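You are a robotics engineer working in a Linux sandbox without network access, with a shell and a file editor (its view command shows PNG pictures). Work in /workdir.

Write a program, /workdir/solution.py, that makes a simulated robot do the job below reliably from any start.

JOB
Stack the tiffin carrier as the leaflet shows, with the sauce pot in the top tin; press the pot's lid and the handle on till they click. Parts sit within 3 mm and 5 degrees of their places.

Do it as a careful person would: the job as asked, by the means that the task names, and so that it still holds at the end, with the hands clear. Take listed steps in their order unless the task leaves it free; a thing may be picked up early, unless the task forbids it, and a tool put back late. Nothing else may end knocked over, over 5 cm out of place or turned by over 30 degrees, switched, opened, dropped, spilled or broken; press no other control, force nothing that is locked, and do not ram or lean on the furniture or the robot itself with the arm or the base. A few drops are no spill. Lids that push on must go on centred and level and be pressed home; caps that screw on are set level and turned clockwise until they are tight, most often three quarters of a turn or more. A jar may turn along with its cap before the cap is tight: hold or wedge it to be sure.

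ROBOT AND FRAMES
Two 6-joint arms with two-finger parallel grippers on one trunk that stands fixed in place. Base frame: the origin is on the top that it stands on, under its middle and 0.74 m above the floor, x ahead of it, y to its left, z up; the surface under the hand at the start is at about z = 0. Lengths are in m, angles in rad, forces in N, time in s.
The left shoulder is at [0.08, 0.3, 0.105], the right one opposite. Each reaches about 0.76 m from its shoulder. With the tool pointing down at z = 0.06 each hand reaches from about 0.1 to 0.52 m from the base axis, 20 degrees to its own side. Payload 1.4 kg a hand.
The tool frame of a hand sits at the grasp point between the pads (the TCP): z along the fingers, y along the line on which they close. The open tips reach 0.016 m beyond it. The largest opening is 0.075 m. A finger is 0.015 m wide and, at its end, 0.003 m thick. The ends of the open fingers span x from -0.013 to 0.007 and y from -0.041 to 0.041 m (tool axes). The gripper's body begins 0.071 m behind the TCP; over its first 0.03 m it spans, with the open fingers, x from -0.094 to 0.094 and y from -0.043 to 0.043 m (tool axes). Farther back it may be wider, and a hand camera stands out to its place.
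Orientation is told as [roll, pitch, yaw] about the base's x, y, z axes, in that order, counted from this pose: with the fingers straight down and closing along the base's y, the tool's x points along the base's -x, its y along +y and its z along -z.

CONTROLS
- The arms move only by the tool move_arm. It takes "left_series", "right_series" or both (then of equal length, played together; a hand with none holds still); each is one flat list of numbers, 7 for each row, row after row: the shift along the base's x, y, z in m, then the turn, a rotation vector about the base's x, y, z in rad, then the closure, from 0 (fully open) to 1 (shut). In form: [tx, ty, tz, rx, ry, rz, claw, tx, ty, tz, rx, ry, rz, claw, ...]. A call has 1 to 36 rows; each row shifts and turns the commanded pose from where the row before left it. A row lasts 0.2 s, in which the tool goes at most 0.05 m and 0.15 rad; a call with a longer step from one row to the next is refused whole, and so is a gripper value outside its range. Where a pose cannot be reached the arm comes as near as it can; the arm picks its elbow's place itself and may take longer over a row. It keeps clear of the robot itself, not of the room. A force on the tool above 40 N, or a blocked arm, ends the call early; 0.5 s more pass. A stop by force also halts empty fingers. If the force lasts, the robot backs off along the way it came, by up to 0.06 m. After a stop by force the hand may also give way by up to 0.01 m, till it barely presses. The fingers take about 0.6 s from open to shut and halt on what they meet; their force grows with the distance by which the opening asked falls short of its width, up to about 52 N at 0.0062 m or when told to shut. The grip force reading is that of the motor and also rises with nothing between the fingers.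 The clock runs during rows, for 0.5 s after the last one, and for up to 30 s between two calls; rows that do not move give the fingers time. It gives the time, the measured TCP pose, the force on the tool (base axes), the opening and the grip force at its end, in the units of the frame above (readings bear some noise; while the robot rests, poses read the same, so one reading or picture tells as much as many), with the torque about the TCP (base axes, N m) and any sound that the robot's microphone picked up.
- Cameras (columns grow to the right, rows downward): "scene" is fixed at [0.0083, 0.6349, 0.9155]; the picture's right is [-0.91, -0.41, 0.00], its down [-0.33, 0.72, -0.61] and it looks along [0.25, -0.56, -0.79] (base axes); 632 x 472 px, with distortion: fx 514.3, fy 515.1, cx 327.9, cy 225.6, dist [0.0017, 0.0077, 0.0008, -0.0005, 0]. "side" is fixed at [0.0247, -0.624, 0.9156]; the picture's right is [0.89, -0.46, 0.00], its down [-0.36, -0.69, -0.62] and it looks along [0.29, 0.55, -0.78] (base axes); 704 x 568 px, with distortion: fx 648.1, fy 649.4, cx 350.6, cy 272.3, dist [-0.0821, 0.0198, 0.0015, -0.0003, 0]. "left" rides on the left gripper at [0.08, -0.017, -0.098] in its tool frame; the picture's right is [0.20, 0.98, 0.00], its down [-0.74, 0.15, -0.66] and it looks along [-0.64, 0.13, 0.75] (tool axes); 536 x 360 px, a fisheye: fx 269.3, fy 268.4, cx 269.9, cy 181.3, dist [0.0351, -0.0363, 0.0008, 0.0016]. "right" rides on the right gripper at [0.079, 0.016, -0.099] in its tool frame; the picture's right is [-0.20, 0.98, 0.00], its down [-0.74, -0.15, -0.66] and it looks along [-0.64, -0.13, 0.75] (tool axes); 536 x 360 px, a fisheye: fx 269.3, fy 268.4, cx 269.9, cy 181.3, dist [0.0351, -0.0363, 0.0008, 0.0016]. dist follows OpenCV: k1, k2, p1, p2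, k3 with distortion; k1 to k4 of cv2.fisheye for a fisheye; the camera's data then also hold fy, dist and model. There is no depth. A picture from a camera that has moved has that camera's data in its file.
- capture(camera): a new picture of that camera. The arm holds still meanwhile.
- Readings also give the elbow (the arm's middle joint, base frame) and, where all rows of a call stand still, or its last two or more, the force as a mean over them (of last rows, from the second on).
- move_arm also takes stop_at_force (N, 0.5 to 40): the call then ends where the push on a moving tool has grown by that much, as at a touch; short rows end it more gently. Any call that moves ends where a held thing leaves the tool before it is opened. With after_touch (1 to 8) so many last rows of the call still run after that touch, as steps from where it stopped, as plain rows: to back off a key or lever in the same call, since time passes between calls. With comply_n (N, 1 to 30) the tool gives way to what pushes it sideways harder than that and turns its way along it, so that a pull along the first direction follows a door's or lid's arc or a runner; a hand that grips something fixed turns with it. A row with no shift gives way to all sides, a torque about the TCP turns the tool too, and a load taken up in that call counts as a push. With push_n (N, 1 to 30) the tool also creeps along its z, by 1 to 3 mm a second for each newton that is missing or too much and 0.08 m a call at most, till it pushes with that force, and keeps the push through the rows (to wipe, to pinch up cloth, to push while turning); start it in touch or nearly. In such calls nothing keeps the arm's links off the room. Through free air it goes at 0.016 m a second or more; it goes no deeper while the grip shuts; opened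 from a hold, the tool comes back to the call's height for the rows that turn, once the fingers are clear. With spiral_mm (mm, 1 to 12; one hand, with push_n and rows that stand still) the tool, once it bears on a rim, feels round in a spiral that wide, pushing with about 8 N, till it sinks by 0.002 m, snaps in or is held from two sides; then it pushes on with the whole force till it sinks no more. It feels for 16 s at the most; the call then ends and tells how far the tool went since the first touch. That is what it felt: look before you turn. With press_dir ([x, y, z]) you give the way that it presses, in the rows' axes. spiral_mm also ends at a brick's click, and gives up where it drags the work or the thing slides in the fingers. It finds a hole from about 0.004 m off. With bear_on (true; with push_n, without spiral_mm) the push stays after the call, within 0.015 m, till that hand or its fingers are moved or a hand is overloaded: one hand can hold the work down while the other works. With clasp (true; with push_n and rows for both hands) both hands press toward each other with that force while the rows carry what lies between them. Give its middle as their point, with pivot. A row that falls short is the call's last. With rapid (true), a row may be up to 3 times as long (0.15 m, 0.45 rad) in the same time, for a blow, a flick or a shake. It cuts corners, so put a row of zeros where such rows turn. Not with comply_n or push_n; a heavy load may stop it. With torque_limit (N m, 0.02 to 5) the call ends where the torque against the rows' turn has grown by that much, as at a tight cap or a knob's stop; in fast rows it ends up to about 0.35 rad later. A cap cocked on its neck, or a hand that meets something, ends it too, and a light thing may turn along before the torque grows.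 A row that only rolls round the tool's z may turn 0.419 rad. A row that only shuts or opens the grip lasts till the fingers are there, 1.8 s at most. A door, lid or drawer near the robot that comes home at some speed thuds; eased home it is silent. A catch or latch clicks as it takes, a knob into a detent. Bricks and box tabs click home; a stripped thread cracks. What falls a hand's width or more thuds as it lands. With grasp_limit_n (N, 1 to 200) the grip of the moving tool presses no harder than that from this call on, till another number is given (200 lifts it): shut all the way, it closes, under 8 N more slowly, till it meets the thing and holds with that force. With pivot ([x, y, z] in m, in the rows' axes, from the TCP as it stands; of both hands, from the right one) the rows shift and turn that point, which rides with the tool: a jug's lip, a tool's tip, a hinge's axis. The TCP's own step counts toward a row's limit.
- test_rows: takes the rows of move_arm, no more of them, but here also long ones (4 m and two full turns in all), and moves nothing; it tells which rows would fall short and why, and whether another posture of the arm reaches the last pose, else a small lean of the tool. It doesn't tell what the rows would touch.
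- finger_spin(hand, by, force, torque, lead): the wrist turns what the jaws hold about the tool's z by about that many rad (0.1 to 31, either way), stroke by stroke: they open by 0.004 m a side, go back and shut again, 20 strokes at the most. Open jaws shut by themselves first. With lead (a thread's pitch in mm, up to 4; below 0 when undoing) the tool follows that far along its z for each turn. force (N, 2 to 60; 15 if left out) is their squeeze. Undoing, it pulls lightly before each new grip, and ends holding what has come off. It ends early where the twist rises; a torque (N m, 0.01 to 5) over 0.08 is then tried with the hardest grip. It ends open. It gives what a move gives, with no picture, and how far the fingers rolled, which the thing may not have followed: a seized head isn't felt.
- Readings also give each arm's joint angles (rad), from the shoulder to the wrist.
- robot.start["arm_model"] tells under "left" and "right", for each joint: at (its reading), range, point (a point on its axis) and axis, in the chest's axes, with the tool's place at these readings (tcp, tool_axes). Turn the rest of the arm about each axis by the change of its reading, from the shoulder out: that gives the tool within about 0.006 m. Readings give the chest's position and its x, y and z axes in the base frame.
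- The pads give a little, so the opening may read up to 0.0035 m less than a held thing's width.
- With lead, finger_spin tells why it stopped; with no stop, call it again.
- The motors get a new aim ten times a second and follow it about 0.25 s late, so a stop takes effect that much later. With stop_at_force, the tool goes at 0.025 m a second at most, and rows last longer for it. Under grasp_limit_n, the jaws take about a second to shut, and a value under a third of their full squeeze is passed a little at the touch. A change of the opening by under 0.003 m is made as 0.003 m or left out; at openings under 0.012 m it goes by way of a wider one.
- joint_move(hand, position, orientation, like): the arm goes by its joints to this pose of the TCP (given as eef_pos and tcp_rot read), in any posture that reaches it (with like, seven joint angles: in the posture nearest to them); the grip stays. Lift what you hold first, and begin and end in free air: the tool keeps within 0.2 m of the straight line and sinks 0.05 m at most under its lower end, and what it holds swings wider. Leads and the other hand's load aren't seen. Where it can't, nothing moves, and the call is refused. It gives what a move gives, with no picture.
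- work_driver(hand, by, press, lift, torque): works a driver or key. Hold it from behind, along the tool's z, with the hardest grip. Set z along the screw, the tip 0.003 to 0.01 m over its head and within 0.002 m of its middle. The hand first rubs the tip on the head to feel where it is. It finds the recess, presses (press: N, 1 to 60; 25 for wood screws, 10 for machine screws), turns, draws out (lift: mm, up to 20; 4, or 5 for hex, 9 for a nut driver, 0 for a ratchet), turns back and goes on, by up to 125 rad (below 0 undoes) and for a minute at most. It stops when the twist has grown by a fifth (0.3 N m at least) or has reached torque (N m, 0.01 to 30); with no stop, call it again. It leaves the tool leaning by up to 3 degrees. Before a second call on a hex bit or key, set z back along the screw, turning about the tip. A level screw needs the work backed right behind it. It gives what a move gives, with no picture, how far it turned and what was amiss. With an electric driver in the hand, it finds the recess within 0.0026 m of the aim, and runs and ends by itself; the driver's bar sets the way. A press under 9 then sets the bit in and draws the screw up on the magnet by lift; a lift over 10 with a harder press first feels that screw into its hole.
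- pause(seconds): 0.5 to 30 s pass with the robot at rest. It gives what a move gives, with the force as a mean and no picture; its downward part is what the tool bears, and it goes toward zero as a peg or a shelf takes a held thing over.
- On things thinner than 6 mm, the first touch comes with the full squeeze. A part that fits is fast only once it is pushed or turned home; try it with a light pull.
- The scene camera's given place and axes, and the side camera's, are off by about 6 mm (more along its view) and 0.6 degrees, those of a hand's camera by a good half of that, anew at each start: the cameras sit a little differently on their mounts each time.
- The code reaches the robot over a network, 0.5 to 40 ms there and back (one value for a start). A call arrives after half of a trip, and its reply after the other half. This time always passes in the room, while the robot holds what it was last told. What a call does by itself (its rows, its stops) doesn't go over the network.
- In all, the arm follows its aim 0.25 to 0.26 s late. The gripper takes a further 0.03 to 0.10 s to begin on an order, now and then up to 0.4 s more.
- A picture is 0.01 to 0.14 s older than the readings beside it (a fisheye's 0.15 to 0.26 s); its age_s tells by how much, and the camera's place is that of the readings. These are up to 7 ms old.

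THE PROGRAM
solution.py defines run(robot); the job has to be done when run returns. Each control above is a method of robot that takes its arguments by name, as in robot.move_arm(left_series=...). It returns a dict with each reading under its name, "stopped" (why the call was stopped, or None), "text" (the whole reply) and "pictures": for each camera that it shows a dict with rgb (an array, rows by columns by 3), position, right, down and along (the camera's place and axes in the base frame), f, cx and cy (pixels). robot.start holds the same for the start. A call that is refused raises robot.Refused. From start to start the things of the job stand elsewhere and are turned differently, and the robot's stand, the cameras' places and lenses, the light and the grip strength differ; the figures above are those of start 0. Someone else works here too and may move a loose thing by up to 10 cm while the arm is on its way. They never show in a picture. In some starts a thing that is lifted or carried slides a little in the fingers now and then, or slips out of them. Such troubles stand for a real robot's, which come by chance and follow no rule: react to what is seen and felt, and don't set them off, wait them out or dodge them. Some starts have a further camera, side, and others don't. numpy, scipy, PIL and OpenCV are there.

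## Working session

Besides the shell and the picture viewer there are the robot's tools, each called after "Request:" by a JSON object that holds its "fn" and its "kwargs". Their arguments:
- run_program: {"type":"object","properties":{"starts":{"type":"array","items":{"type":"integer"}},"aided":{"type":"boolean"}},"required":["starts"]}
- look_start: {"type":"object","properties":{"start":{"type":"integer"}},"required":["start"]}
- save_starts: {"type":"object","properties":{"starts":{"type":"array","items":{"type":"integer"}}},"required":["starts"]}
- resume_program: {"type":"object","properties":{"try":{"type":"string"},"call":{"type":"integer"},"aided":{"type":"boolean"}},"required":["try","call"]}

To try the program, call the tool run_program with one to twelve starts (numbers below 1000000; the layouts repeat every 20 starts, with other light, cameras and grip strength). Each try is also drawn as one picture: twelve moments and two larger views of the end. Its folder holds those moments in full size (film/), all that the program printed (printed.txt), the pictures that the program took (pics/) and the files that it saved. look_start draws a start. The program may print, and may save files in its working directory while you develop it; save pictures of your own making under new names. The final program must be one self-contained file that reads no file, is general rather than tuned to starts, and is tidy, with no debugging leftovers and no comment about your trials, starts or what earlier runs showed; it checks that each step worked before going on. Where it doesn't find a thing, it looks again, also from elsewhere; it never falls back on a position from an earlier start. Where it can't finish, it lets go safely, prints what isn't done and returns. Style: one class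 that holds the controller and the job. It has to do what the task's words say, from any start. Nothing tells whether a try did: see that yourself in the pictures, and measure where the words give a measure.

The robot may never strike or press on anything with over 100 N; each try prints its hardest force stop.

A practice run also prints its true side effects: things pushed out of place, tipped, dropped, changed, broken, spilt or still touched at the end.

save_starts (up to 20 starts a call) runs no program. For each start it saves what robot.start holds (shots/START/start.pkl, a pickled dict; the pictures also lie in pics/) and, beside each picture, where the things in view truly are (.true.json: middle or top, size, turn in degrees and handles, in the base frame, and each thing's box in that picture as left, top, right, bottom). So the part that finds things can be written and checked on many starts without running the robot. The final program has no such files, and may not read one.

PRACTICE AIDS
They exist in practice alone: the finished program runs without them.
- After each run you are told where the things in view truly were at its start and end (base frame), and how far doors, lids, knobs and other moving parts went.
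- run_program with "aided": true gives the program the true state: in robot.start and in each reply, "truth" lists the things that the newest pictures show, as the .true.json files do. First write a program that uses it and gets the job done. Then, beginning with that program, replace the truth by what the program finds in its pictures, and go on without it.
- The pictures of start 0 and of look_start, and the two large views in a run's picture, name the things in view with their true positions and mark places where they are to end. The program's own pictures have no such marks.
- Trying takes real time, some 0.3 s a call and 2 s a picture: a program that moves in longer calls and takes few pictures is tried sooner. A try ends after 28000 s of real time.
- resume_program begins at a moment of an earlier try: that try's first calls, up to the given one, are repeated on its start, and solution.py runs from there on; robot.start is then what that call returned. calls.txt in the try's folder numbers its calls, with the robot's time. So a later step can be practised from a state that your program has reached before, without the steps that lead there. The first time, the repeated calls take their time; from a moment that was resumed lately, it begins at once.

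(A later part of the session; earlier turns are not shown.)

```bash
cd /workdir; cat > tab.py <<'E'
import json,glob,os,pickle
for s in range(20):
    T={}
    for f in glob.glob(f'shots/{s}/pics/*.true.json'):
        for t in json.load(open(f))['things']: T[t['name']]=t
    d=pickle.load(open(f'shots/{s}/start.pkl','rb'))
    print('==',s,list(d['pictures']), d['left_eef_pos'], d['right_eef_pos'], d['pictures']['scene']['position'])
    for n in sorted(T):
        t=T[n]
        print('   %-26s'%n,t['centre'],t['size'],t['yaw'],t['tilt'])
E
python3 tab.py
```

```text
== 0 ['scene', 'right', 'left', 'side'] [0.3974, 0.2967, 0.1129] [0.3982, -0.2969, 0.1196] [0.0083 0.6349 0.9155]
   blue tiffin tin            [0.214, -0.206, 0.031] [0.155, 0.111, 0.045] 107.0 0
   cream tiffin cover         [0.42, 0.165, 0.022] [0.11, 0.11, 0.028] -90.0 0
   delivery label             [0.245, -0.65, 0.075] [0.076, 0.114, 0.0] -90.0 0
   green tiffin tin           [0.45, -0.392, 0.031] [0.155, 0.111, 0.045] 4.0 0
   grey drying board          [0.335, 0.0, 0.004] [0.84, 0.31, 0.008] -90.0 0
   label feeder               [0.271, -0.65, 0.038] [0.12, 0.118, 0.075] -90.0 0
   pink tiffin tin            [0.494, 0.386, 0.03] [0.155, 0.111, 0.045] -26.0 10
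   red pot lid                [0.405, -0.259, 0.016] [0.049, 0.049, 0.016] 136.0 0
   tiffin carrier leaflet     [0.587, 0.0, 0.133] [0.42, 0.193, 0.265] -90.0 0
   tiffin frame               [0.355, 0.0, 0.113] [0.156, 0.112, 0.209] -90.0 0
   tiffin handle              [0.403, -0.16, 0.037] [0.155, 0.026, 0.057] 0.0 0
   white sauce pot            [0.314, 0.426, 0.02] [0.045, 0.045, 0.027] 136.0 23
   yellow tiffin tin          [0.196, 0.04, 0.031] [0.155, 0.111, 0.045] 124.0 0
== 1 ['scene', 'right', 'left', 'side'] [0.3968, 0.2974, 0.1167] [0.3981, -0.2972, 0.1205] [-0.0985  0.4777  0.9672]
   blue tiffin tin            [0.24, 0.084, 0.031] [0.155, 0.111, 0.045] -1.0 0
   cream tiffin cover         [0.47, 0.265, 0.022] [0.11, 0.11, 0.028] -90.0 0
   delivery label             [0.295, -0.55, 0.075] [0.076, 0.114, 0.0] -90.0 0
   green tiffin tin           [0.352, -0.288, 0.031] [0.155, 0.111, 0.045] 81.0 0
   grey drying board          [0.385, 0.1, 0.004] [0.84, 0.31, 0.008] -90.0 0
   label feeder               [0.321, -0.55, 0.038] [0.12, 0.118, 0.075] -90.0 0
   pink tiffin tin            [0.508, 0.47, 0.031] [0.155, 0.111, 0.045] -147.0 0
   prawn dumpling pack        [0.125, -0.565, 0.02] [0.12, 0.055, 0.04] -87.0 0
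   red pot lid                [0.321, -0.161, 0.016] [0.049, 0.049, 0.016] -176.0 0
   tiffin carrier leaflet     [0.641, 0.028, 0.133] [0.42, 0.193, 0.265] -91.0 0
   tiffin frame               [0.405, 0.1, 0.113] [0.156, 0.112, 0.209] -90.0 0
   tiffin handle              [0.359, -0.07, 0.019] [0.155, 0.026, 0.057] -33.0 95
   white sauce pot            [0.351, 0.516, 0.022] [0.045, 0.045, 0.027] 63.0 0
   yellow tiffin tin          [0.252, 0.303, 0.031] [0.155, 0.111, 0.045] 58.0 0
== 2 ['scene', 'right', 'left', 'side'] [0.3988, 0.297, 0.1186] [0.3978, -0.2972, 0.1214] [-0.2363 -0.6617  1.242 ]
   blue tiffin tin            [0.234, -0.11, 0.031] [0.155, 0.111, 0.045] 167.0 0
   cream tiffin cover         [0.47, 0.165, 0.022] [0.11, 0.11, 0.028] -90.0 0
   delivery label             [0.295, -0.65, 0.075] [0.076, 0.114, 0.0] -90.0 0
   green tiffin tin           [0.534, -0.379, 0.031] [0.155, 0.111, 0.045] -179.0 0
   grey drying board          [0.385, 0.0, 0.004] [0.84, 0.31, 0.008] -90.0 0
   label feeder               [0.321, -0.65, 0.038] [0.12, 0.118, 0.075] -90.0 0
   pink tiffin tin            [0.409, 0.354, 0.031] [0.155, 0.111, 0.045] 2.0 0
   red pot lid                [0.345, -0.286, 0.016] [0.049, 0.049, 0.016] -118.0 0
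   tiffin carrier leaflet     [0.637, 0.0, 0.133] [0.42, 0.193, 0.265] -90.0 0
   tiffin frame               [0.405, 0.0, 0.113] [0.156, 0.112, 0.209] -90.0 0
   tiffin handle              [0.453, -0.16, 0.037] [0.155, 0.026, 0.057] 0.0 0
   white sauce pot            [0.36, 0.244, 0.022] [0.045, 0.045, 0.027] -32.0 0
   yellow tiffin tin          [0.244, 0.064, 0.031] [0.155, 0.111, 0.045] 98.0 0
== 3 ['scene', 'right', 'left', 'side'] [0.3968, 0.297, 0.1137] [0.398, -0.2968, 0.1209] [-0.4965 -0.687   1.0082]
   blue tiffin tin            [0.235, 0.016, 0.031] [0.155, 0.111, 0.045] 176.0 0
   cream tiffin cover         [0.47, 0.265, 0.022] [0.11, 0.11, 0.028] -90.0 0
   delivery label             [0.295, -0.55, 0.075] [0.076, 0.114, 0.0] -90.0 0
   green tiffin tin           [0.505, -0.291, 0.031] [0.155, 0.111, 0.045] -145.0 0
   grey drying board          [0.385, 0.1, 0.004] [0.84, 0.31, 0.008] -90.0 0
   label feeder               [0.321, -0.55, 0.038] [0.12, 0.118, 0.075] -90.0 0
   pink tiffin tin            [0.449, 0.455, 0.031] [0.155, 0.111, 0.045] 29.0 0
   prawn dumpling pack        [0.125, -0.565, 0.02] [0.12, 0.055, 0.04] -87.0 0
   red pot lid                [0.338, -0.248, 0.016] [0.049, 0.049, 0.016] -47.0 0
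   tiffin carrier leaflet     [0.637, 0.1, 0.133] [0.42, 0.193, 0.265] -90.0 0
   tiffin frame               [0.405, 0.1, 0.113] [0.156, 0.112, 0.209] -90.0 0
   tiffin handle              [0.432, -0.053, 0.019] [0.155, 0.026, 0.057] -126.0 95
   white sauce pot            [0.312, 0.352, 0.022] [0.045, 0.045, 0.027] 28.0 0
   yellow tiffin tin          [0.213, 0.218, 0.029] [0.155, 0.111, 0.045] 76.0 7
== 4 ['scene', 'right', 'left', 'side'] [0.397, 0.2973, 0.1164] [0.3969, -0.2967, 0.1216] [-0.3843 -0.828   1.5178]
   blue tiffin tin            [0.249, -0.113, 0.031] [0.155, 0.111, 0.045] -168.0 0
   cream tiffin cover         [0.47, 0.265, 0.022] [0.11, 0.11, 0.028] -90.0 0
   delivery label             [0.295, -0.55, 0.075] [0.076, 0.114, 0.0] -90.0 0
   green tiffin tin           [0.552, -0.273, 0.029] [0.155, 0.111, 0.045] -8.0 8
   grey drying board          [0.385, 0.1, 0.004] [0.84, 0.31, 0.008] -90.0 0
   label feeder               [0.321, -0.55, 0.038] [0.12, 0.118, 0.075] -90.0 0
   pink tiffin tin            [0.342, 0.499, 0.031] [0.155, 0.111, 0.045] 37.0 0
   prawn dumpling pack        [0.125, -0.565, 0.02] [0.12, 0.055, 0.04] -87.0 0
   red pot lid                [0.321, -0.259, 0.016] [0.049, 0.049, 0.016] -55.0 0
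   tiffin carrier leaflet     [0.637, 0.1, 0.133] [0.42, 0.193, 0.265] -90.0 0
   tiffin frame               [0.405, 0.1, 0.113] [0.156, 0.112, 0.209] -90.0 0
   tiffin handle              [0.453, -0.06, 0.037] [0.155, 0.026, 0.057] 0.0 0
   white sauce pot            [0.338, 0.363, 0.022] [0.045, 0.045, 0.027] -58.0 0
   yellow tiffin tin          [0.202, 0.294, 0.028] [0.155, 0.111, 0.045] -119.0 6
== 5 ['scene', 'right', 'left', 'side'] [0.3988, 0.2978, 0.1197] [0.3962, -0.2973, 0.1226] [-0.6759 -1.0409  1.1978]
   blue tiffin tin            [0.221, -0.17, 0.029] [0.155, 0.111, 0.045] 139.0 8
   cream tiffin cover         [0.47, 0.165, 0.022] [0.11, 0.11, 0.028] -90.0 0
   delivery label             [0.295, -0.65, 0.075] [0.076, 0.114, 0.0] -90.0 0
   drive roller               [0.465, 0.281, -0.315] [0.03, 0.03, 0.239] 0.0 90
   green tiffin tin           [0.501, -0.319, 0.031] [0.155, 0.111, 0.045] -31.0 0
   grey drying board          [0.385, 0.0, 0.004] [0.84, 0.31, 0.008] -90.0 0
   idler roller               [0.395, 0.292, -0.315] [0.03, 0.03, 0.217] 0.0 90
   label feeder               [0.321, -0.65, 0.038] [0.12, 0.118, 0.075] -90.0 0
   pink tiffin tin            [0.505, 0.427, 0.03] [0.155, 0.111, 0.045] 47.0 9
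   red pot lid                [0.336, -0.375, 0.016] [0.049, 0.049, 0.016] -164.0 0
   tiffin carrier leaflet     [0.637, 0.0, 0.133] [0.42, 0.193, 0.265] -90.0 0
   tiffin frame               [0.405, 0.0, 0.113] [0.156, 0.112, 0.209] -90.0 0
   tiffin handle              [0.453, -0.16, 0.037] [0.155, 0.026, 0.057] 0.0 0
   white sauce pot            [0.317, 0.397, 0.022] [0.045, 0.045, 0.027] -36.0 0
   yellow tiffin tin          [0.263, 0.19, 0.031] [0.155, 0.111, 0.045] -39.0 0
== 6 ['scene', 'right', 'left', 'side'] [0.3971, 0.2971, 0.1041] [0.3978, -0.2973, 0.1205] [-0.1299  0.5685  0.9998]
   blue tiffin tin            [0.215, -0.006, 0.029] [0.155, 0.111, 0.045] 86.0 8
   cream tiffin cover         [0.47, 0.265, 0.022] [0.11, 0.11, 0.028] -90.0 0
   delivery label             [0.295, -0.55, 0.075] [0.076, 0.114, 0.0] -90.0 0
   green tiffin tin           [0.555, -0.246, 0.029] [0.155, 0.111, 0.045] 86.0 8
   grey drying board          [0.385, 0.1, 0.004] [0.84, 0.31, 0.008] -90.0 0
   label feeder               [0.321, -0.55, 0.038] [0.12, 0.118, 0.075] -90.0 0
   pink tiffin tin            [0.473, 0.508, 0.031] [0.155, 0.111, 0.045] 179.0 0
   prawn dumpling pack        [0.125, -0.565, 0.02] [0.12, 0.055, 0.04] -87.0 0
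   red pot lid                [0.402, -0.235, 0.016] [0.049, 0.049, 0.016] -58.0 0
   tiffin carrier leaflet     [0.637, 0.1, 0.133] [0.42, 0.193, 0.265] -90.0 0
   tiffin frame               [0.405, 0.1, 0.113] [0.156, 0.112, 0.209] -90.0 0
   tiffin handle              [0.403, -0.108, 0.019] [0.155, 0.026, 0.057] -72.0 95
   white sauce pot            [0.494, 0.374, 0.022] [0.045, 0.045, 0.027] 140.0 0
   yellow tiffin tin          [0.233, 0.283, 0.031] [0.155, 0.111, 0.045] -175.0 0
== 7 ['scene', 'right', 'left', 'side'] [0.3979, 0.297, 0.1128] [0.3981, -0.2969, 0.1195] [-0.085  -0.6889  1.2279]
   blue tiffin tin            [0.218, -0.119, 0.029] [0.155, 0.111, 0.045] -66.0 8
   cream tiffin cover         [0.47, 0.265, 0.022] [0.11, 0.11, 0.028] -90.0 0
   delivery label             [0.295, -0.55, 0.075] [0.076, 0.114, 0.0] -90.0 0
   green tiffin tin           [0.526, -0.255, 0.031] [0.155, 0.111, 0.045] -161.0 0
   grey drying board          [0.385, 0.1, 0.004] [0.84, 0.31, 0.008] -90.0 0
   label feeder               [0.321, -0.55, 0.038] [0.12, 0.118, 0.075] -90.0 0
   pink tiffin tin            [0.488, 0.441, 0.031] [0.155, 0.111, 0.045] 150.0 0
   prawn dumpling pack        [0.125, -0.565, 0.02] [0.12, 0.055, 0.04] -87.0 0
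   red pot lid                [0.338, -0.288, 0.016] [0.049, 0.049, 0.016] 25.0 0
   tiffin carrier leaflet     [0.644, 0.099, 0.133] [0.42, 0.193, 0.265] -90.0 0
   tiffin frame               [0.405, 0.1, 0.113] [0.156, 0.112, 0.209] -90.0 0
   tiffin handle              [0.453, -0.06, 0.037] [0.155, 0.026, 0.057] 0.0 0
   white sauce pot            [0.33, 0.485, 0.022] [0.045, 0.045, 0.027] -103.0 0
   yellow tiffin tin          [0.263, 0.319, 0.031] [0.155, 0.111, 0.045] 110.0 0
== 8 ['scene', 'right', 'left', 'side'] [0.396, 0.2966, 0.1133] [0.3975, -0.2971, 0.1201] [-0.1393 -0.3702  1.0244]
   blue tiffin tin            [0.219, -0.094, 0.031] [0.155, 0.111, 0.045] 81.0 0
   cream tiffin cover         [0.42, 0.215, 0.022] [0.11, 0.11, 0.028] -90.0 0
   delivery label             [0.245, -0.6, 0.075] [0.076, 0.114, 0.0] -90.0 0
   green tiffin tin           [0.452, -0.335, 0.031] [0.155, 0.111, 0.045] 88.0 0
   grey drying board          [0.335, 0.05, 0.004] [0.84, 0.31, 0.008] -90.0 0
   label feeder               [0.271, -0.6, 0.038] [0.12, 0.118, 0.075] -90.0 0
   pink tiffin tin            [0.439, 0.459, 0.031] [0.155, 0.111, 0.045] -119.0 0
   red pot lid                [0.281, -0.341, 0.016] [0.049, 0.049, 0.016] -54.0 0
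   tiffin carrier leaflet     [0.587, 0.05, 0.133] [0.42, 0.193, 0.265] -90.0 0
   tiffin frame               [0.355, 0.05, 0.113] [0.156, 0.112, 0.209] -90.0 0
   tiffin handle              [0.395, -0.161, 0.019] [0.155, 0.026, 0.057] -80.0 95
   white sauce pot            [0.263, 0.428, 0.022] [0.045, 0.045, 0.027] -141.0 0
   yellow tiffin tin          [0.205, 0.19, 0.031] [0.155, 0.111, 0.045] 97.0 0
== 9 ['scene', 'right', 'left', 'side'] [0.3988, 0.2972, 0.1193] [0.3973, -0.297, 0.1214] [-0.2828 -0.6576  1.1546]
   blue tiffin tin            [0.235, -0.01, 0.031] [0.155, 0.111, 0.045] 112.0 0
   cream tiffin cover         [0.47, 0.165, 0.022] [0.11, 0.11, 0.028] -90.0 0
   delivery label             [0.295, -0.65, 0.075] [0.076, 0.114, 0.0] -90.0 0
   green tiffin tin           [0.439, -0.364, 0.031] [0.155, 0.111, 0.045] 175.0 0
   grey drying board          [0.385, 0.0, 0.004] [0.84, 0.31, 0.008] -90.0 0
   label feeder               [0.321, -0.65, 0.038] [0.12, 0.118, 0.075] -90.0 0
   pink tiffin tin            [0.512, 0.308, 0.031] [0.155, 0.111, 0.045] 17.0 0
   red pot lid                [0.311, -0.336, 0.016] [0.049, 0.049, 0.016] -89.0 0
   tiffin carrier leaflet     [0.637, 0.0, 0.133] [0.42, 0.193, 0.265] -90.0 0
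   tiffin frame               [0.405, 0.0, 0.113] [0.156, 0.112, 0.209] -90.0 0
   tiffin handle              [0.324, -0.22, 0.019] [0.155, 0.026, 0.057] -71.0 95
   white sauce pot            [0.335, 0.392, 0.022] [0.045, 0.045, 0.027] -74.0 0
   yellow tiffin tin          [0.21, 0.206, 0.028] [0.155, 0.111, 0.045] -97.0 7
== 10 ['scene', 'right', 'left', 'side'] [0.3974, 0.297, 0.1139] [0.3984, -0.297, 0.1204] [-0.1399  0.7648  1.2385]
   blue tiffin tin            [0.225, -0.151, 0.03] [0.155, 0.111, 0.045] 24.0 9
   cream tiffin cover         [0.451, 0.261, 0.022] [0.11, 0.11, 0.028] 91.0 0
   delivery label             [0.295, -0.6, 0.075] [0.076, 0.114, 0.0] -90.0 0
   green tiffin tin           [0.442, -0.238, 0.031] [0.155, 0.111, 0.045] 93.0 0
   grey drying board          [0.385, 0.05, 0.004] [0.84, 0.31, 0.008] -90.0 0
   label feeder               [0.321, -0.6, 0.038] [0.12, 0.118, 0.075] -90.0 0
   pink tiffin tin            [0.499, 0.452, 0.031] [0.155, 0.111, 0.045] -123.0 0
   prawn dumpling pack        [0.125, -0.615, 0.02] [0.12, 0.055, 0.04] -87.0 0
   red pot lid                [0.553, -0.212, 0.013] [0.049, 0.049, 0.016] -41.0 13
   tiffin carrier leaflet     [0.637, 0.05, 0.133] [0.42, 0.193, 0.265] -90.0 0
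   tiffin frame               [0.405, 0.05, 0.113] [0.156, 0.112, 0.209] -90.0 0
   tiffin handle              [0.453, -0.11, 0.037] [0.155, 0.026, 0.057] 0.0 0
   white sauce pot            [0.335, 0.4, 0.022] [0.045, 0.045, 0.027] -90.0 0
   yellow tiffin tin          [0.267, 0.267, 0.031] [0.155, 0.111, 0.045] -23.0 0
== 11 ['scene', 'right', 'left', 'side'] [0.3987, 0.2974, 0.1157] [0.3975, -0.2968, 0.1214] [-0.365   0.7963  0.9885]
   blue tiffin tin            [0.22, -0.138, 0.031] [0.155, 0.111, 0.045] 18.0 0
   cream tiffin cover         [0.42, 0.215, 0.022] [0.11, 0.11, 0.028] -90.0 0
   delivery label             [0.245, -0.6, 0.075] [0.076, 0.114, 0.0] -90.0 0
   green tiffin tin           [0.405, -0.23, 0.031] [0.155, 0.111, 0.045] 104.0 0
   grey drying board          [0.335, 0.05, 0.004] [0.84, 0.31, 0.008] -90.0 0
   label feeder               [0.271, -0.6, 0.038] [0.12, 0.118, 0.075] -90.0 0
   pink tiffin tin            [0.496, 0.398, 0.03] [0.155, 0.111, 0.045] 30.0 9
   red pot lid                [0.31, -0.374, 0.015] [0.049, 0.049, 0.016] 4.0 18
   tiffin carrier leaflet     [0.59, 0.052, 0.133] [0.42, 0.193, 0.265] -90.0 0
   tiffin frame               [0.355, 0.05, 0.113] [0.156, 0.112, 0.209] -90.0 0
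   tiffin handle              [0.403, -0.11, 0.037] [0.155, 0.026, 0.057] 0.0 0
   white sauce pot            [0.346, 0.37, 0.022] [0.045, 0.045, 0.027] -135.0 0
   yellow tiffin tin          [0.188, 0.176, 0.031] [0.155, 0.111, 0.045] -3.0 0
== 12 ['scene', 'right', 'left', 'side'] [0.3993, 0.2989, 0.117] [0.3978, -0.297, 0.1192] [-0.2959 -0.5736  1.2105]
   blue tiffin tin            [0.21, -0.125, 0.031] [0.155, 0.111, 0.045] 126.0 0
   cream tiffin cover         [0.393, 0.264, 0.022] [0.11, 0.11, 0.028] 7.0 0
   delivery label             [0.245, -0.55, 0.075] [0.076, 0.114, 0.0] -90.0 0
   green tiffin tin           [0.46, -0.249, 0.031] [0.155, 0.111, 0.045] 23.0 0
   grey drying board          [0.335, 0.1, 0.004] [0.84, 0.31, 0.008] -90.0 0
   label feeder               [0.271, -0.55, 0.038] [0.12, 0.118, 0.075] -90.0 0
   pink tiffin tin            [0.389, 0.45, 0.031] [0.155, 0.111, 0.045] -98.0 0
   prawn dumpling pack        [0.075, -0.565, 0.02] [0.12, 0.055, 0.04] -87.0 0
   red pot lid                [0.265, -0.304, 0.016] [0.049, 0.049, 0.016] -137.0 0
   tiffin carrier leaflet     [0.587, 0.1, 0.133] [0.42, 0.193, 0.265] -90.0 0
   tiffin frame               [0.355, 0.1, 0.113] [0.156, 0.112, 0.209] -90.0 0
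   tiffin handle              [0.403, -0.06, 0.037] [0.155, 0.026, 0.057] 0.0 0
   white sauce pot            [0.276, 0.493, 0.022] [0.045, 0.045, 0.027] -41.0 0
   yellow tiffin tin          [0.159, 0.154, 0.028] [0.155, 0.111, 0.045] -101.0 7
== 13 ['scene', 'right', 'left', 'side'] [0.398, 0.2968, 0.1131] [0.3984, -0.2974, 0.12] [-0.071  -0.4628  0.9943]
   blue tiffin tin            [0.239, -0.031, 0.031] [0.155, 0.111, 0.045] 46.0 0
   cream tiffin cover         [0.457, 0.215, 0.022] [0.11, 0.11, 0.028] 1.0 0
   delivery label             [0.295, -0.6, 0.075] [0.076, 0.114, 0.0] -90.0 0
   green tiffin tin           [0.528, -0.313, 0.031] [0.155, 0.111, 0.045] -141.0 0
   grey drying board          [0.385, 0.05, 0.004] [0.84, 0.31, 0.008] -90.0 0
   label feeder               [0.321, -0.6, 0.038] [0.12, 0.118, 0.075] -90.0 0
   pink tiffin tin            [0.532, 0.441, 0.031] [0.155, 0.111, 0.045] 85.0 0
   prawn dumpling pack        [0.125, -0.615, 0.02] [0.12, 0.055, 0.04] -87.0 0
   red pot lid                [0.341, -0.341, 0.016] [0.049, 0.049, 0.016] -166.0 0
   tiffin carrier leaflet     [0.637, 0.05, 0.133] [0.42, 0.193, 0.265] -90.0 0
   tiffin frame               [0.405, 0.05, 0.113] [0.156, 0.112, 0.209] -90.0 0
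   tiffin handle              [0.453, -0.11, 0.037] [0.155, 0.026, 0.057] 0.0 0
   white sauce pot            [0.351, 0.482, 0.019] [0.045, 0.045, 0.027] 78.0 17
   yellow tiffin tin          [0.254, 0.253, 0.031] [0.155, 0.111, 0.045] 31.0 0
== 14 ['scene', 'right', 'left', 'side'] [0.3971, 0.2971, 0.1135] [0.3976, -0.2971, 0.1204] [-0.2735 -0.6587  0.7774]
   blue tiffin tin            [0.235, -0.11, 0.031] [0.155, 0.111, 0.045] 49.0 0
   cream tiffin cover         [0.47, 0.165, 0.022] [0.11, 0.11, 0.028] -90.0 0
   delivery label             [0.295, -0.65, 0.075] [0.076, 0.114, 0.0] -90.0 0
   green tiffin tin           [0.505, -0.409, 0.031] [0.155, 0.111, 0.045] 57.0 0
   grey drying board          [0.385, 0.0, 0.004] [0.84, 0.31, 0.008] -90.0 0
   label feeder               [0.321, -0.65, 0.038] [0.12, 0.118, 0.075] -90.0 0
   pink tiffin tin            [0.486, 0.332, 0.031] [0.155, 0.111, 0.045] 126.0 0
   red pot lid                [0.351, -0.423, 0.015] [0.049, 0.049, 0.016] -16.0 19
   tiffin carrier leaflet     [0.637, 0.0, 0.133] [0.42, 0.193, 0.265] -90.0 0
   tiffin frame               [0.405, 0.0, 0.113] [0.156, 0.112, 0.209] -90.0 0
   tiffin handle              [0.413, -0.182, 0.019] [0.155, 0.026, 0.057] -56.0 95
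   white sauce pot            [0.334, 0.389, 0.022] [0.045, 0.045, 0.027] -172.0 0
   yellow tiffin tin          [0.249, 0.218, 0.031] [0.155, 0.111, 0.045] 44.0 0
== 15 ['scene', 'right', 'left', 'side'] [0.3986, 0.2971, 0.1108] [0.3981, -0.2968, 0.1198] [-0.2237  0.741   1.1251]
   blue tiffin tin            [0.235, -0.118, 0.031] [0.155, 0.111, 0.045] -50.0 0
   cream tiffin cover         [0.439, 0.167, 0.022] [0.11, 0.11, 0.028] -16.0 0
   delivery label             [0.295, -0.65, 0.075] [0.076, 0.114, 0.0] -90.0 0
   green tiffin tin           [0.453, -0.316, 0.031] [0.155, 0.111, 0.045] 83.0 0
   grey drying board          [0.385, 0.0, 0.004] [0.84, 0.31, 0.008] -90.0 0
   label feeder               [0.321, -0.65, 0.038] [0.12, 0.118, 0.075] -90.0 0
   pink tiffin tin            [0.519, 0.347, 0.031] [0.155, 0.111, 0.045] 147.0 0
   red pot lid                [0.315, -0.339, 0.016] [0.049, 0.049, 0.016] 90.0 0
   tiffin carrier leaflet     [0.637, 0.0, 0.133] [0.42, 0.193, 0.265] -90.0 0
   tiffin frame               [0.405, 0.0, 0.113] [0.156, 0.112, 0.209] -90.0 0
   tiffin handle              [0.453, -0.16, 0.037] [0.155, 0.026, 0.057] 0.0 0
   white sauce pot            [0.339, 0.386, 0.022] [0.045, 0.045, 0.027] 47.0 0
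   yellow tiffin tin          [0.236, 0.198, 0.031] [0.155, 0.111, 0.045] -113.0 0
== 16 ['scene', 'right', 'left', 'side'] [0.3966, 0.2968, 0.1136] [0.3981, -0.2966, 0.1204] [-0.3476 -0.8927  1.5552]
   blue tiffin tin            [0.222, -0.036, 0.03] [0.155, 0.111, 0.045] 159.0 9
   cream tiffin cover         [0.47, 0.165, 0.022] [0.11, 0.11, 0.028] -90.0 0
   delivery label             [0.295, -0.65, 0.075] [0.076, 0.114, 0.0] -90.0 0
   green tiffin tin           [0.531, -0.345, 0.031] [0.155, 0.111, 0.045] -146.0 0
   grey drying board          [0.385, 0.0, 0.004] [0.84, 0.31, 0.008] -90.0 0
   label feeder               [0.321, -0.65, 0.038] [0.12, 0.118, 0.075] -90.0 0
   pink tiffin tin            [0.538, 0.327, 0.031] [0.155, 0.111, 0.045] -36.0 0
   red pot lid                [0.378, -0.276, 0.016] [0.049, 0.049, 0.016] -164.0 0
   tiffin carrier leaflet     [0.637, 0.0, 0.133] [0.42, 0.193, 0.265] -90.0 0
   tiffin frame               [0.405, 0.0, 0.113] [0.156, 0.112, 0.209] -90.0 0
   tiffin handle              [0.5, -0.085, 0.019] [0.155, 0.026, 0.057] 93.0 95
   white sauce pot            [0.359, 0.358, 0.022] [0.045, 0.045, 0.027] 29.0 0
   yellow tiffin tin          [0.222, 0.219, 0.03] [0.155, 0.111, 0.045] -39.0 9
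== 17 ['scene', 'right', 'left', 'side'] [0.3976, 0.297, 0.1133] [0.3982, -0.297, 0.1202] [-0.4763 -0.8613  0.8146]
   blue tiffin tin            [0.222, -0.14, 0.03] [0.155, 0.111, 0.045] 79.0 9
   cream tiffin cover         [0.47, 0.165, 0.022] [0.11, 0.11, 0.028] -90.0 0
   delivery label             [0.295, -0.65, 0.075] [0.076, 0.114, 0.0] -90.0 0
   green tiffin tin           [0.485, -0.315, 0.031] [0.155, 0.111, 0.045] -173.0 0
   grey drying board          [0.385, 0.0, 0.004] [0.84, 0.31, 0.008] -90.0 0
   label feeder               [0.321, -0.65, 0.038] [0.12, 0.118, 0.075] -90.0 0
   pink tiffin tin            [0.47, 0.383, 0.031] [0.155, 0.111, 0.045] 162.0 0
   red pot lid                [0.315, -0.412, 0.016] [0.049, 0.049, 0.016] -74.0 0
   tiffin carrier leaflet     [0.639, 0.012, 0.133] [0.42, 0.193, 0.265] -90.0 0
   tiffin frame               [0.405, 0.0, 0.113] [0.156, 0.112, 0.209] -90.0 0
   tiffin handle              [0.374, -0.153, 0.019] [0.155, 0.026, 0.057] -149.0 95
   white sauce pot            [0.318, 0.328, 0.022] [0.045, 0.045, 0.027] 150.0 0
   yellow tiffin tin          [0.3, 0.2, 0.031] [0.155, 0.111, 0.045] -95.0 0
== 18 ['scene', 'right', 'left', 'side'] [0.3972, 0.2971, 0.1037] [0.3984, -0.2969, 0.1205] [-0.2896 -0.8087  1.0946]
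   blue tiffin tin            [0.243, -0.044, 0.031] [0.155, 0.111, 0.045] -19.0 0
   cream tiffin cover         [0.47, 0.215, 0.022] [0.11, 0.11, 0.028] -90.0 0
   delivery label             [0.295, -0.6, 0.075] [0.076, 0.114, 0.0] -90.0 0
   green tiffin tin           [0.546, -0.344, 0.03] [0.155, 0.111, 0.045] -148.0 9
   grey drying board          [0.385, 0.05, 0.004] [0.84, 0.31, 0.008] -90.0 0
   label feeder               [0.321, -0.6, 0.038] [0.12, 0.118, 0.075] -90.0 0
   pink tiffin tin            [0.517, 0.388, 0.031] [0.155, 0.111, 0.045] -6.0 0
   prawn dumpling pack        [0.125, -0.615, 0.02] [0.12, 0.055, 0.04] -87.0 0
   red pot lid                [0.315, -0.308, 0.016] [0.049, 0.049, 0.016] -55.0 0
   tiffin carrier leaflet     [0.637, 0.05, 0.133] [0.42, 0.193, 0.265] -90.0 0
   tiffin frame               [0.405, 0.05, 0.113] [0.156, 0.112, 0.209] -90.0 0
   tiffin handle              [0.453, -0.11, 0.037] [0.155, 0.026, 0.057] 0.0 0
   white sauce pot            [0.358, 0.382, 0.022] [0.045, 0.045, 0.027] -148.0 0
   yellow tiffin tin          [0.21, 0.246, 0.028] [0.155, 0.111, 0.045] 12.0 7
== 19 ['scene', 'right', 'left', 'side'] [0.3976, 0.2971, 0.1093] [0.398, -0.2969, 0.1184] [-0.1612 -0.5304  0.8156]
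   blue tiffin tin            [0.212, -0.039, 0.028] [0.155, 0.111, 0.045] 94.0 7
   cream tiffin cover         [0.47, 0.265, 0.022] [0.11, 0.11, 0.028] -90.0 0
   delivery label             [0.295, -0.55, 0.075] [0.076, 0.114, 0.0] -90.0 0
   green tiffin tin           [0.507, -0.254, 0.031] [0.155, 0.111, 0.045] -4.0 0
   grey drying board          [0.385, 0.1, 0.004] [0.84, 0.31, 0.008] -90.0 0
   label feeder               [0.321, -0.55, 0.038] [0.12, 0.118, 0.075] -90.0 0
   pink tiffin tin            [0.478, 0.494, 0.031] [0.155, 0.111, 0.045] 142.0 0
   prawn dumpling pack        [0.125, -0.565, 0.02] [0.12, 0.055, 0.04] -87.0 0
   red pot lid                [0.342, -0.314, 0.016] [0.049, 0.049, 0.016] -3.0 0
   tiffin carrier leaflet     [0.637, 0.1, 0.133] [0.42, 0.193, 0.265] -90.0 0
   tiffin frame               [0.405, 0.1, 0.113] [0.156, 0.112, 0.209] -90.0 0
   tiffin handle              [0.423, -0.088, 0.019] [0.155, 0.026, 0.057] 111.0 95
   white sauce pot            [0.331, 0.482, 0.022] [0.045, 0.045, 0.027] 141.0 0
   yellow tiffin tin          [0.219, 0.296, 0.029] [0.155, 0.111, 0.045] 157.0 8
```

```bash
cd /workdir; cat > mont.py <<'E'
import sys
from PIL import Image, ImageDraw
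def mont(files,out,cols,w,h):
    rows=(len(files)+cols-1)//cols
    M=Image.new('RGB',(cols*w,rows*h))
    for i,f in enumerate(files):
        im=Image.open(f).convert('RGB'); s=min(w/im.width,h/im.height)
        im=im.resize((int(im.width*s),int(im.height*s)),Image.LANCZOS)
        ImageDraw.Draw(im).text((3,3),'/'.join(f.split('/')[-3:]),fill=(255,255,0))
        M.paste(im,((i%cols)*w,(i//cols)*h))
    M.save(out)
if __name__=='__main__':
    mont(sys.argv[5:],sys.argv[1],int(sys.argv[2]),int(sys.argv[3]),int(sys.argv[4]))
E
mkdir -p v; python3 mont.py v/a.png 3 632 472 shots/{1,2,3,4,5,6}/pics/000_scene.png;  python3 mont.py v/b.png 3 632 510 shots/{1,2,3,4,5,6}/pics/000_side.png
python3 -c "
from PIL import Image
im=Image.open('shots/0/pics/000_side.png').crop((200,30,620,500)); im.resize((1260,1410),Image.LANCZOS).save('v/c.png')"
```

```text
(no output)
```

View /workdir/v/a.png

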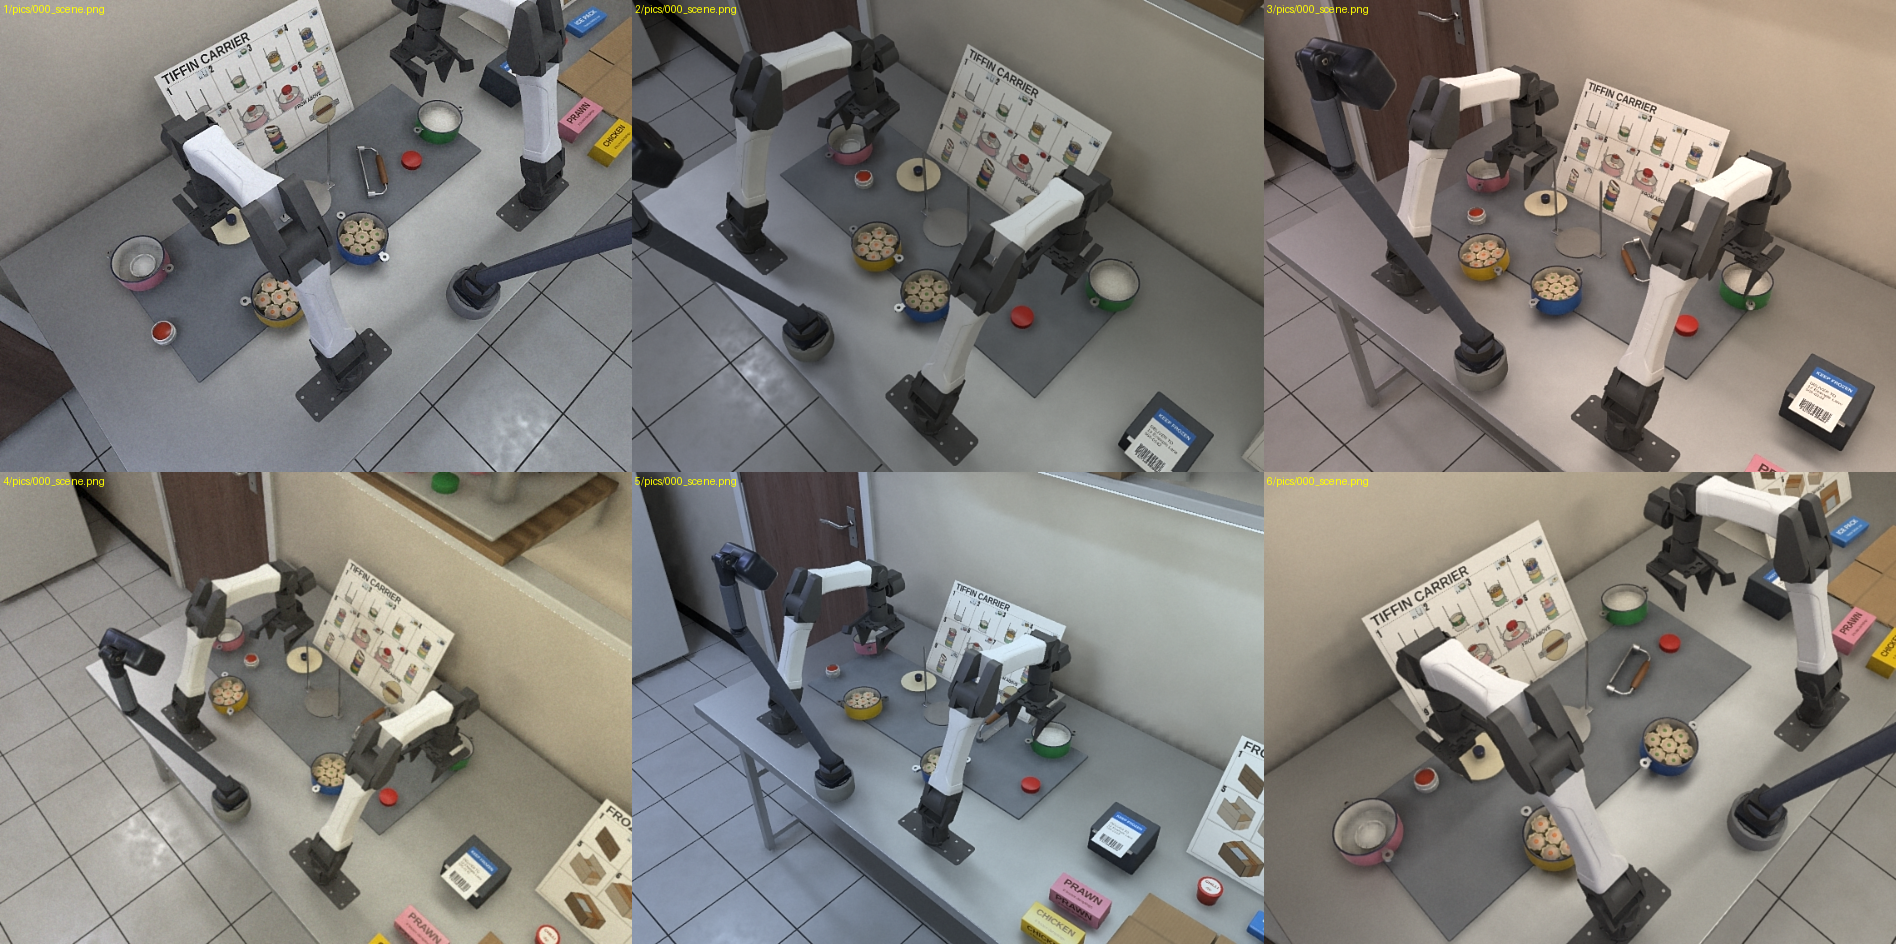

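View /workdir/v/c.png

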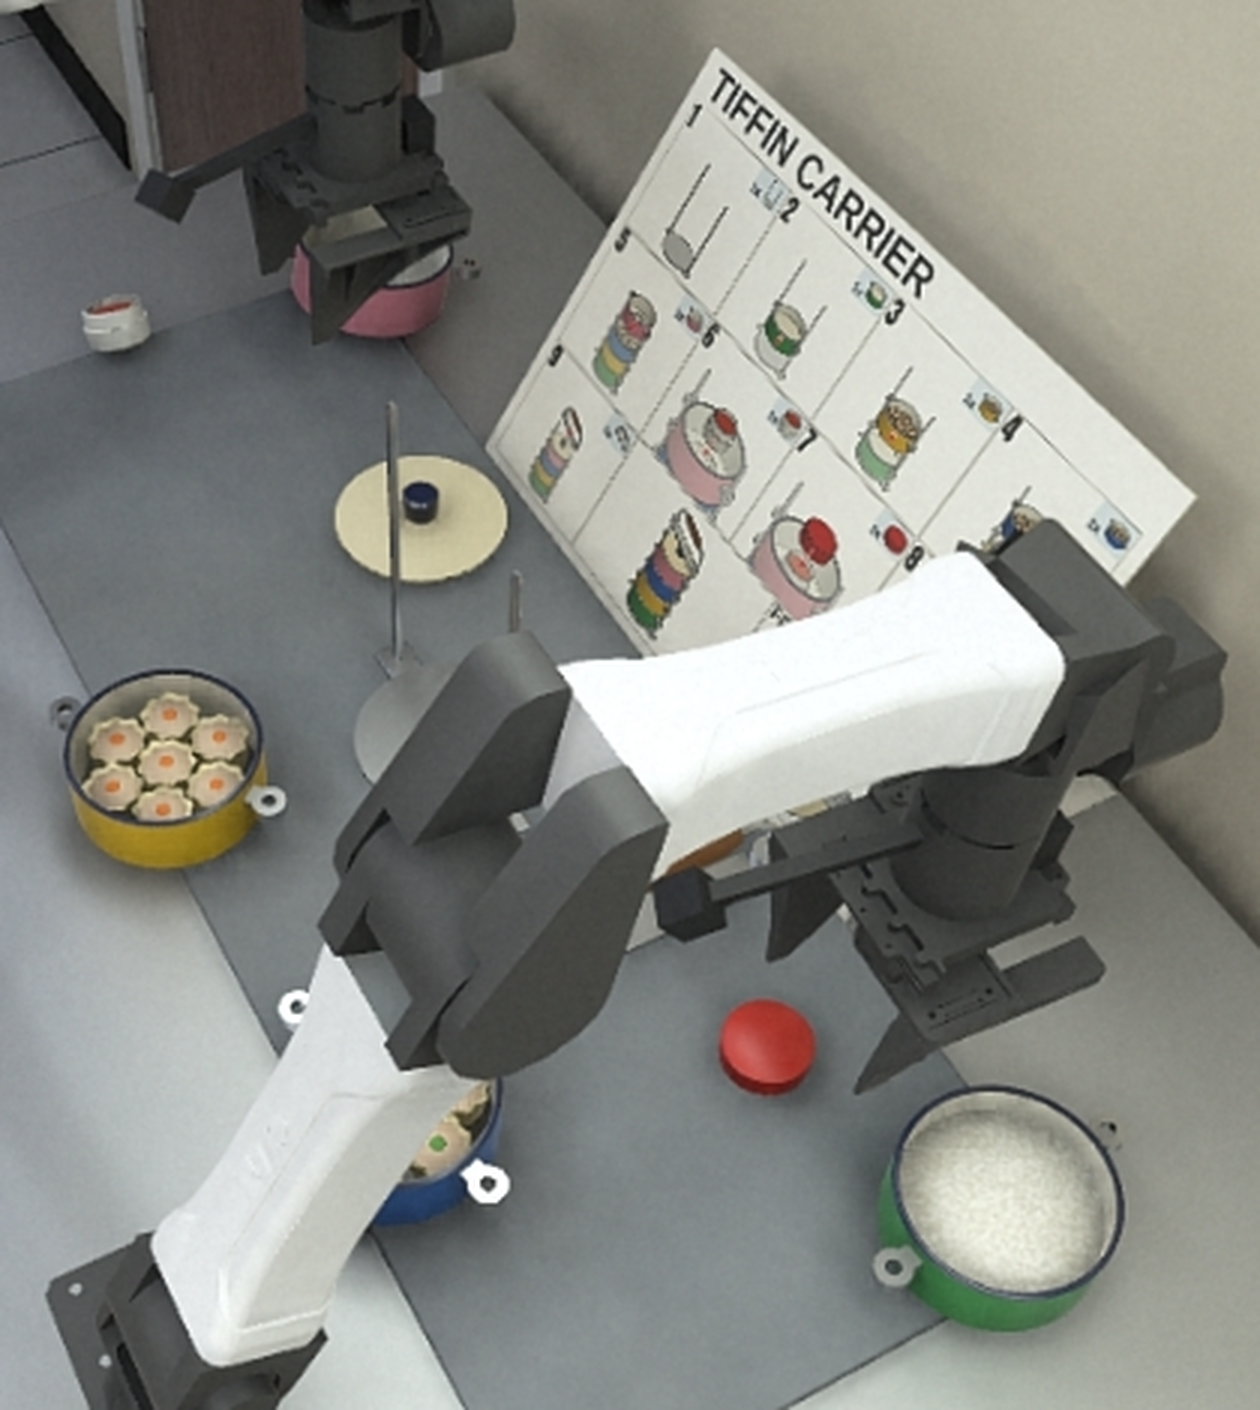

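```bash
cd /workdir; cat > cam.py <<'E'
import numpy as np, cv2, json, glob, pickle
def proj(c,P):
    P=np.asarray(P,float); sh=P.shape[:-1]; P=P.reshape(-1,3)
    R=np.array([c['right'],c['down'],c['along']]); q=(P-np.array(c['position']))@R.T
    d=c['dist']
    if c['model']=='fisheye':
        r=np.hypot(q[:,0],q[:,1])+1e-12; th=np.arctan2(r,q[:,2]); t2=th*th
        td=th*(1+t2*(d[0]+t2*(d[1]+t2*(d[2]+t2*d[3]))))
        x=q[:,0]/r*td; y=q[:,1]/r*td
    else:
        a=q[:,0]/q[:,2]; b=q[:,1]/q[:,2]; r2=a*a+b*b
        k=1+r2*(d[0]+r2*(d[1]+r2*d[4]))
        x=a*k+2*d[2]*a*b+d[3]*(r2+2*a*a); y=b*k+d[2]*(r2+2*b*b)+2*d[3]*a*b
    return np.stack([c['f']*x+c['cx'],c['fy']*y+c['cy']],-1).reshape(*sh,2)
def truth(s):
    T={}
    for f in glob.glob(f'shots/{s}/pics/*.true.json'):
        for t in json.load(open(f))['things']: T[t['name']]=t
    return T
def start(s): return pickle.load(open(f'shots/{s}/start.pkl','rb'))
def warp(c,P):
    uv=proj(c,P).astype(np.float32)
    return cv2.remap(c['rgb'],uv[...,0],uv[...,1],cv2.INTER_CUBIC)
E
cat > leaf.py <<'E'
from cam import *
from PIL import Image
ims=[]
for s in range(20):
    T=truth(s); d=start(s); L=T['tiffin carrier leaflet']; c=np.array(L['centre'])
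    best=None
    row=[]
    for cam in ('scene','side'):
        u,v=np.meshgrid(np.linspace(-.22,.22,330),np.linspace(0,1,230))
        top=np.array([c[0]+0.0965,0,0.265]); bot=np.array([c[0]-0.0965,0,0.0])
        P=top*(1-v[...,None])+bot*v[...,None]; P[...,1]=c[1]-u
        row.append(warp(d['pictures'][cam],P))
    ims.append(np.hstack(row))
for k in range(2):
    sub=ims[k*10:k*10+10]
    M=np.vstack([np.hstack(sub[i*2:i*2+2]) for i in range(5)])
    Image.fromarray(M).save(f'v/leaf{k}.png')
E
python3 leaf.py
```

```text
(no output)
```

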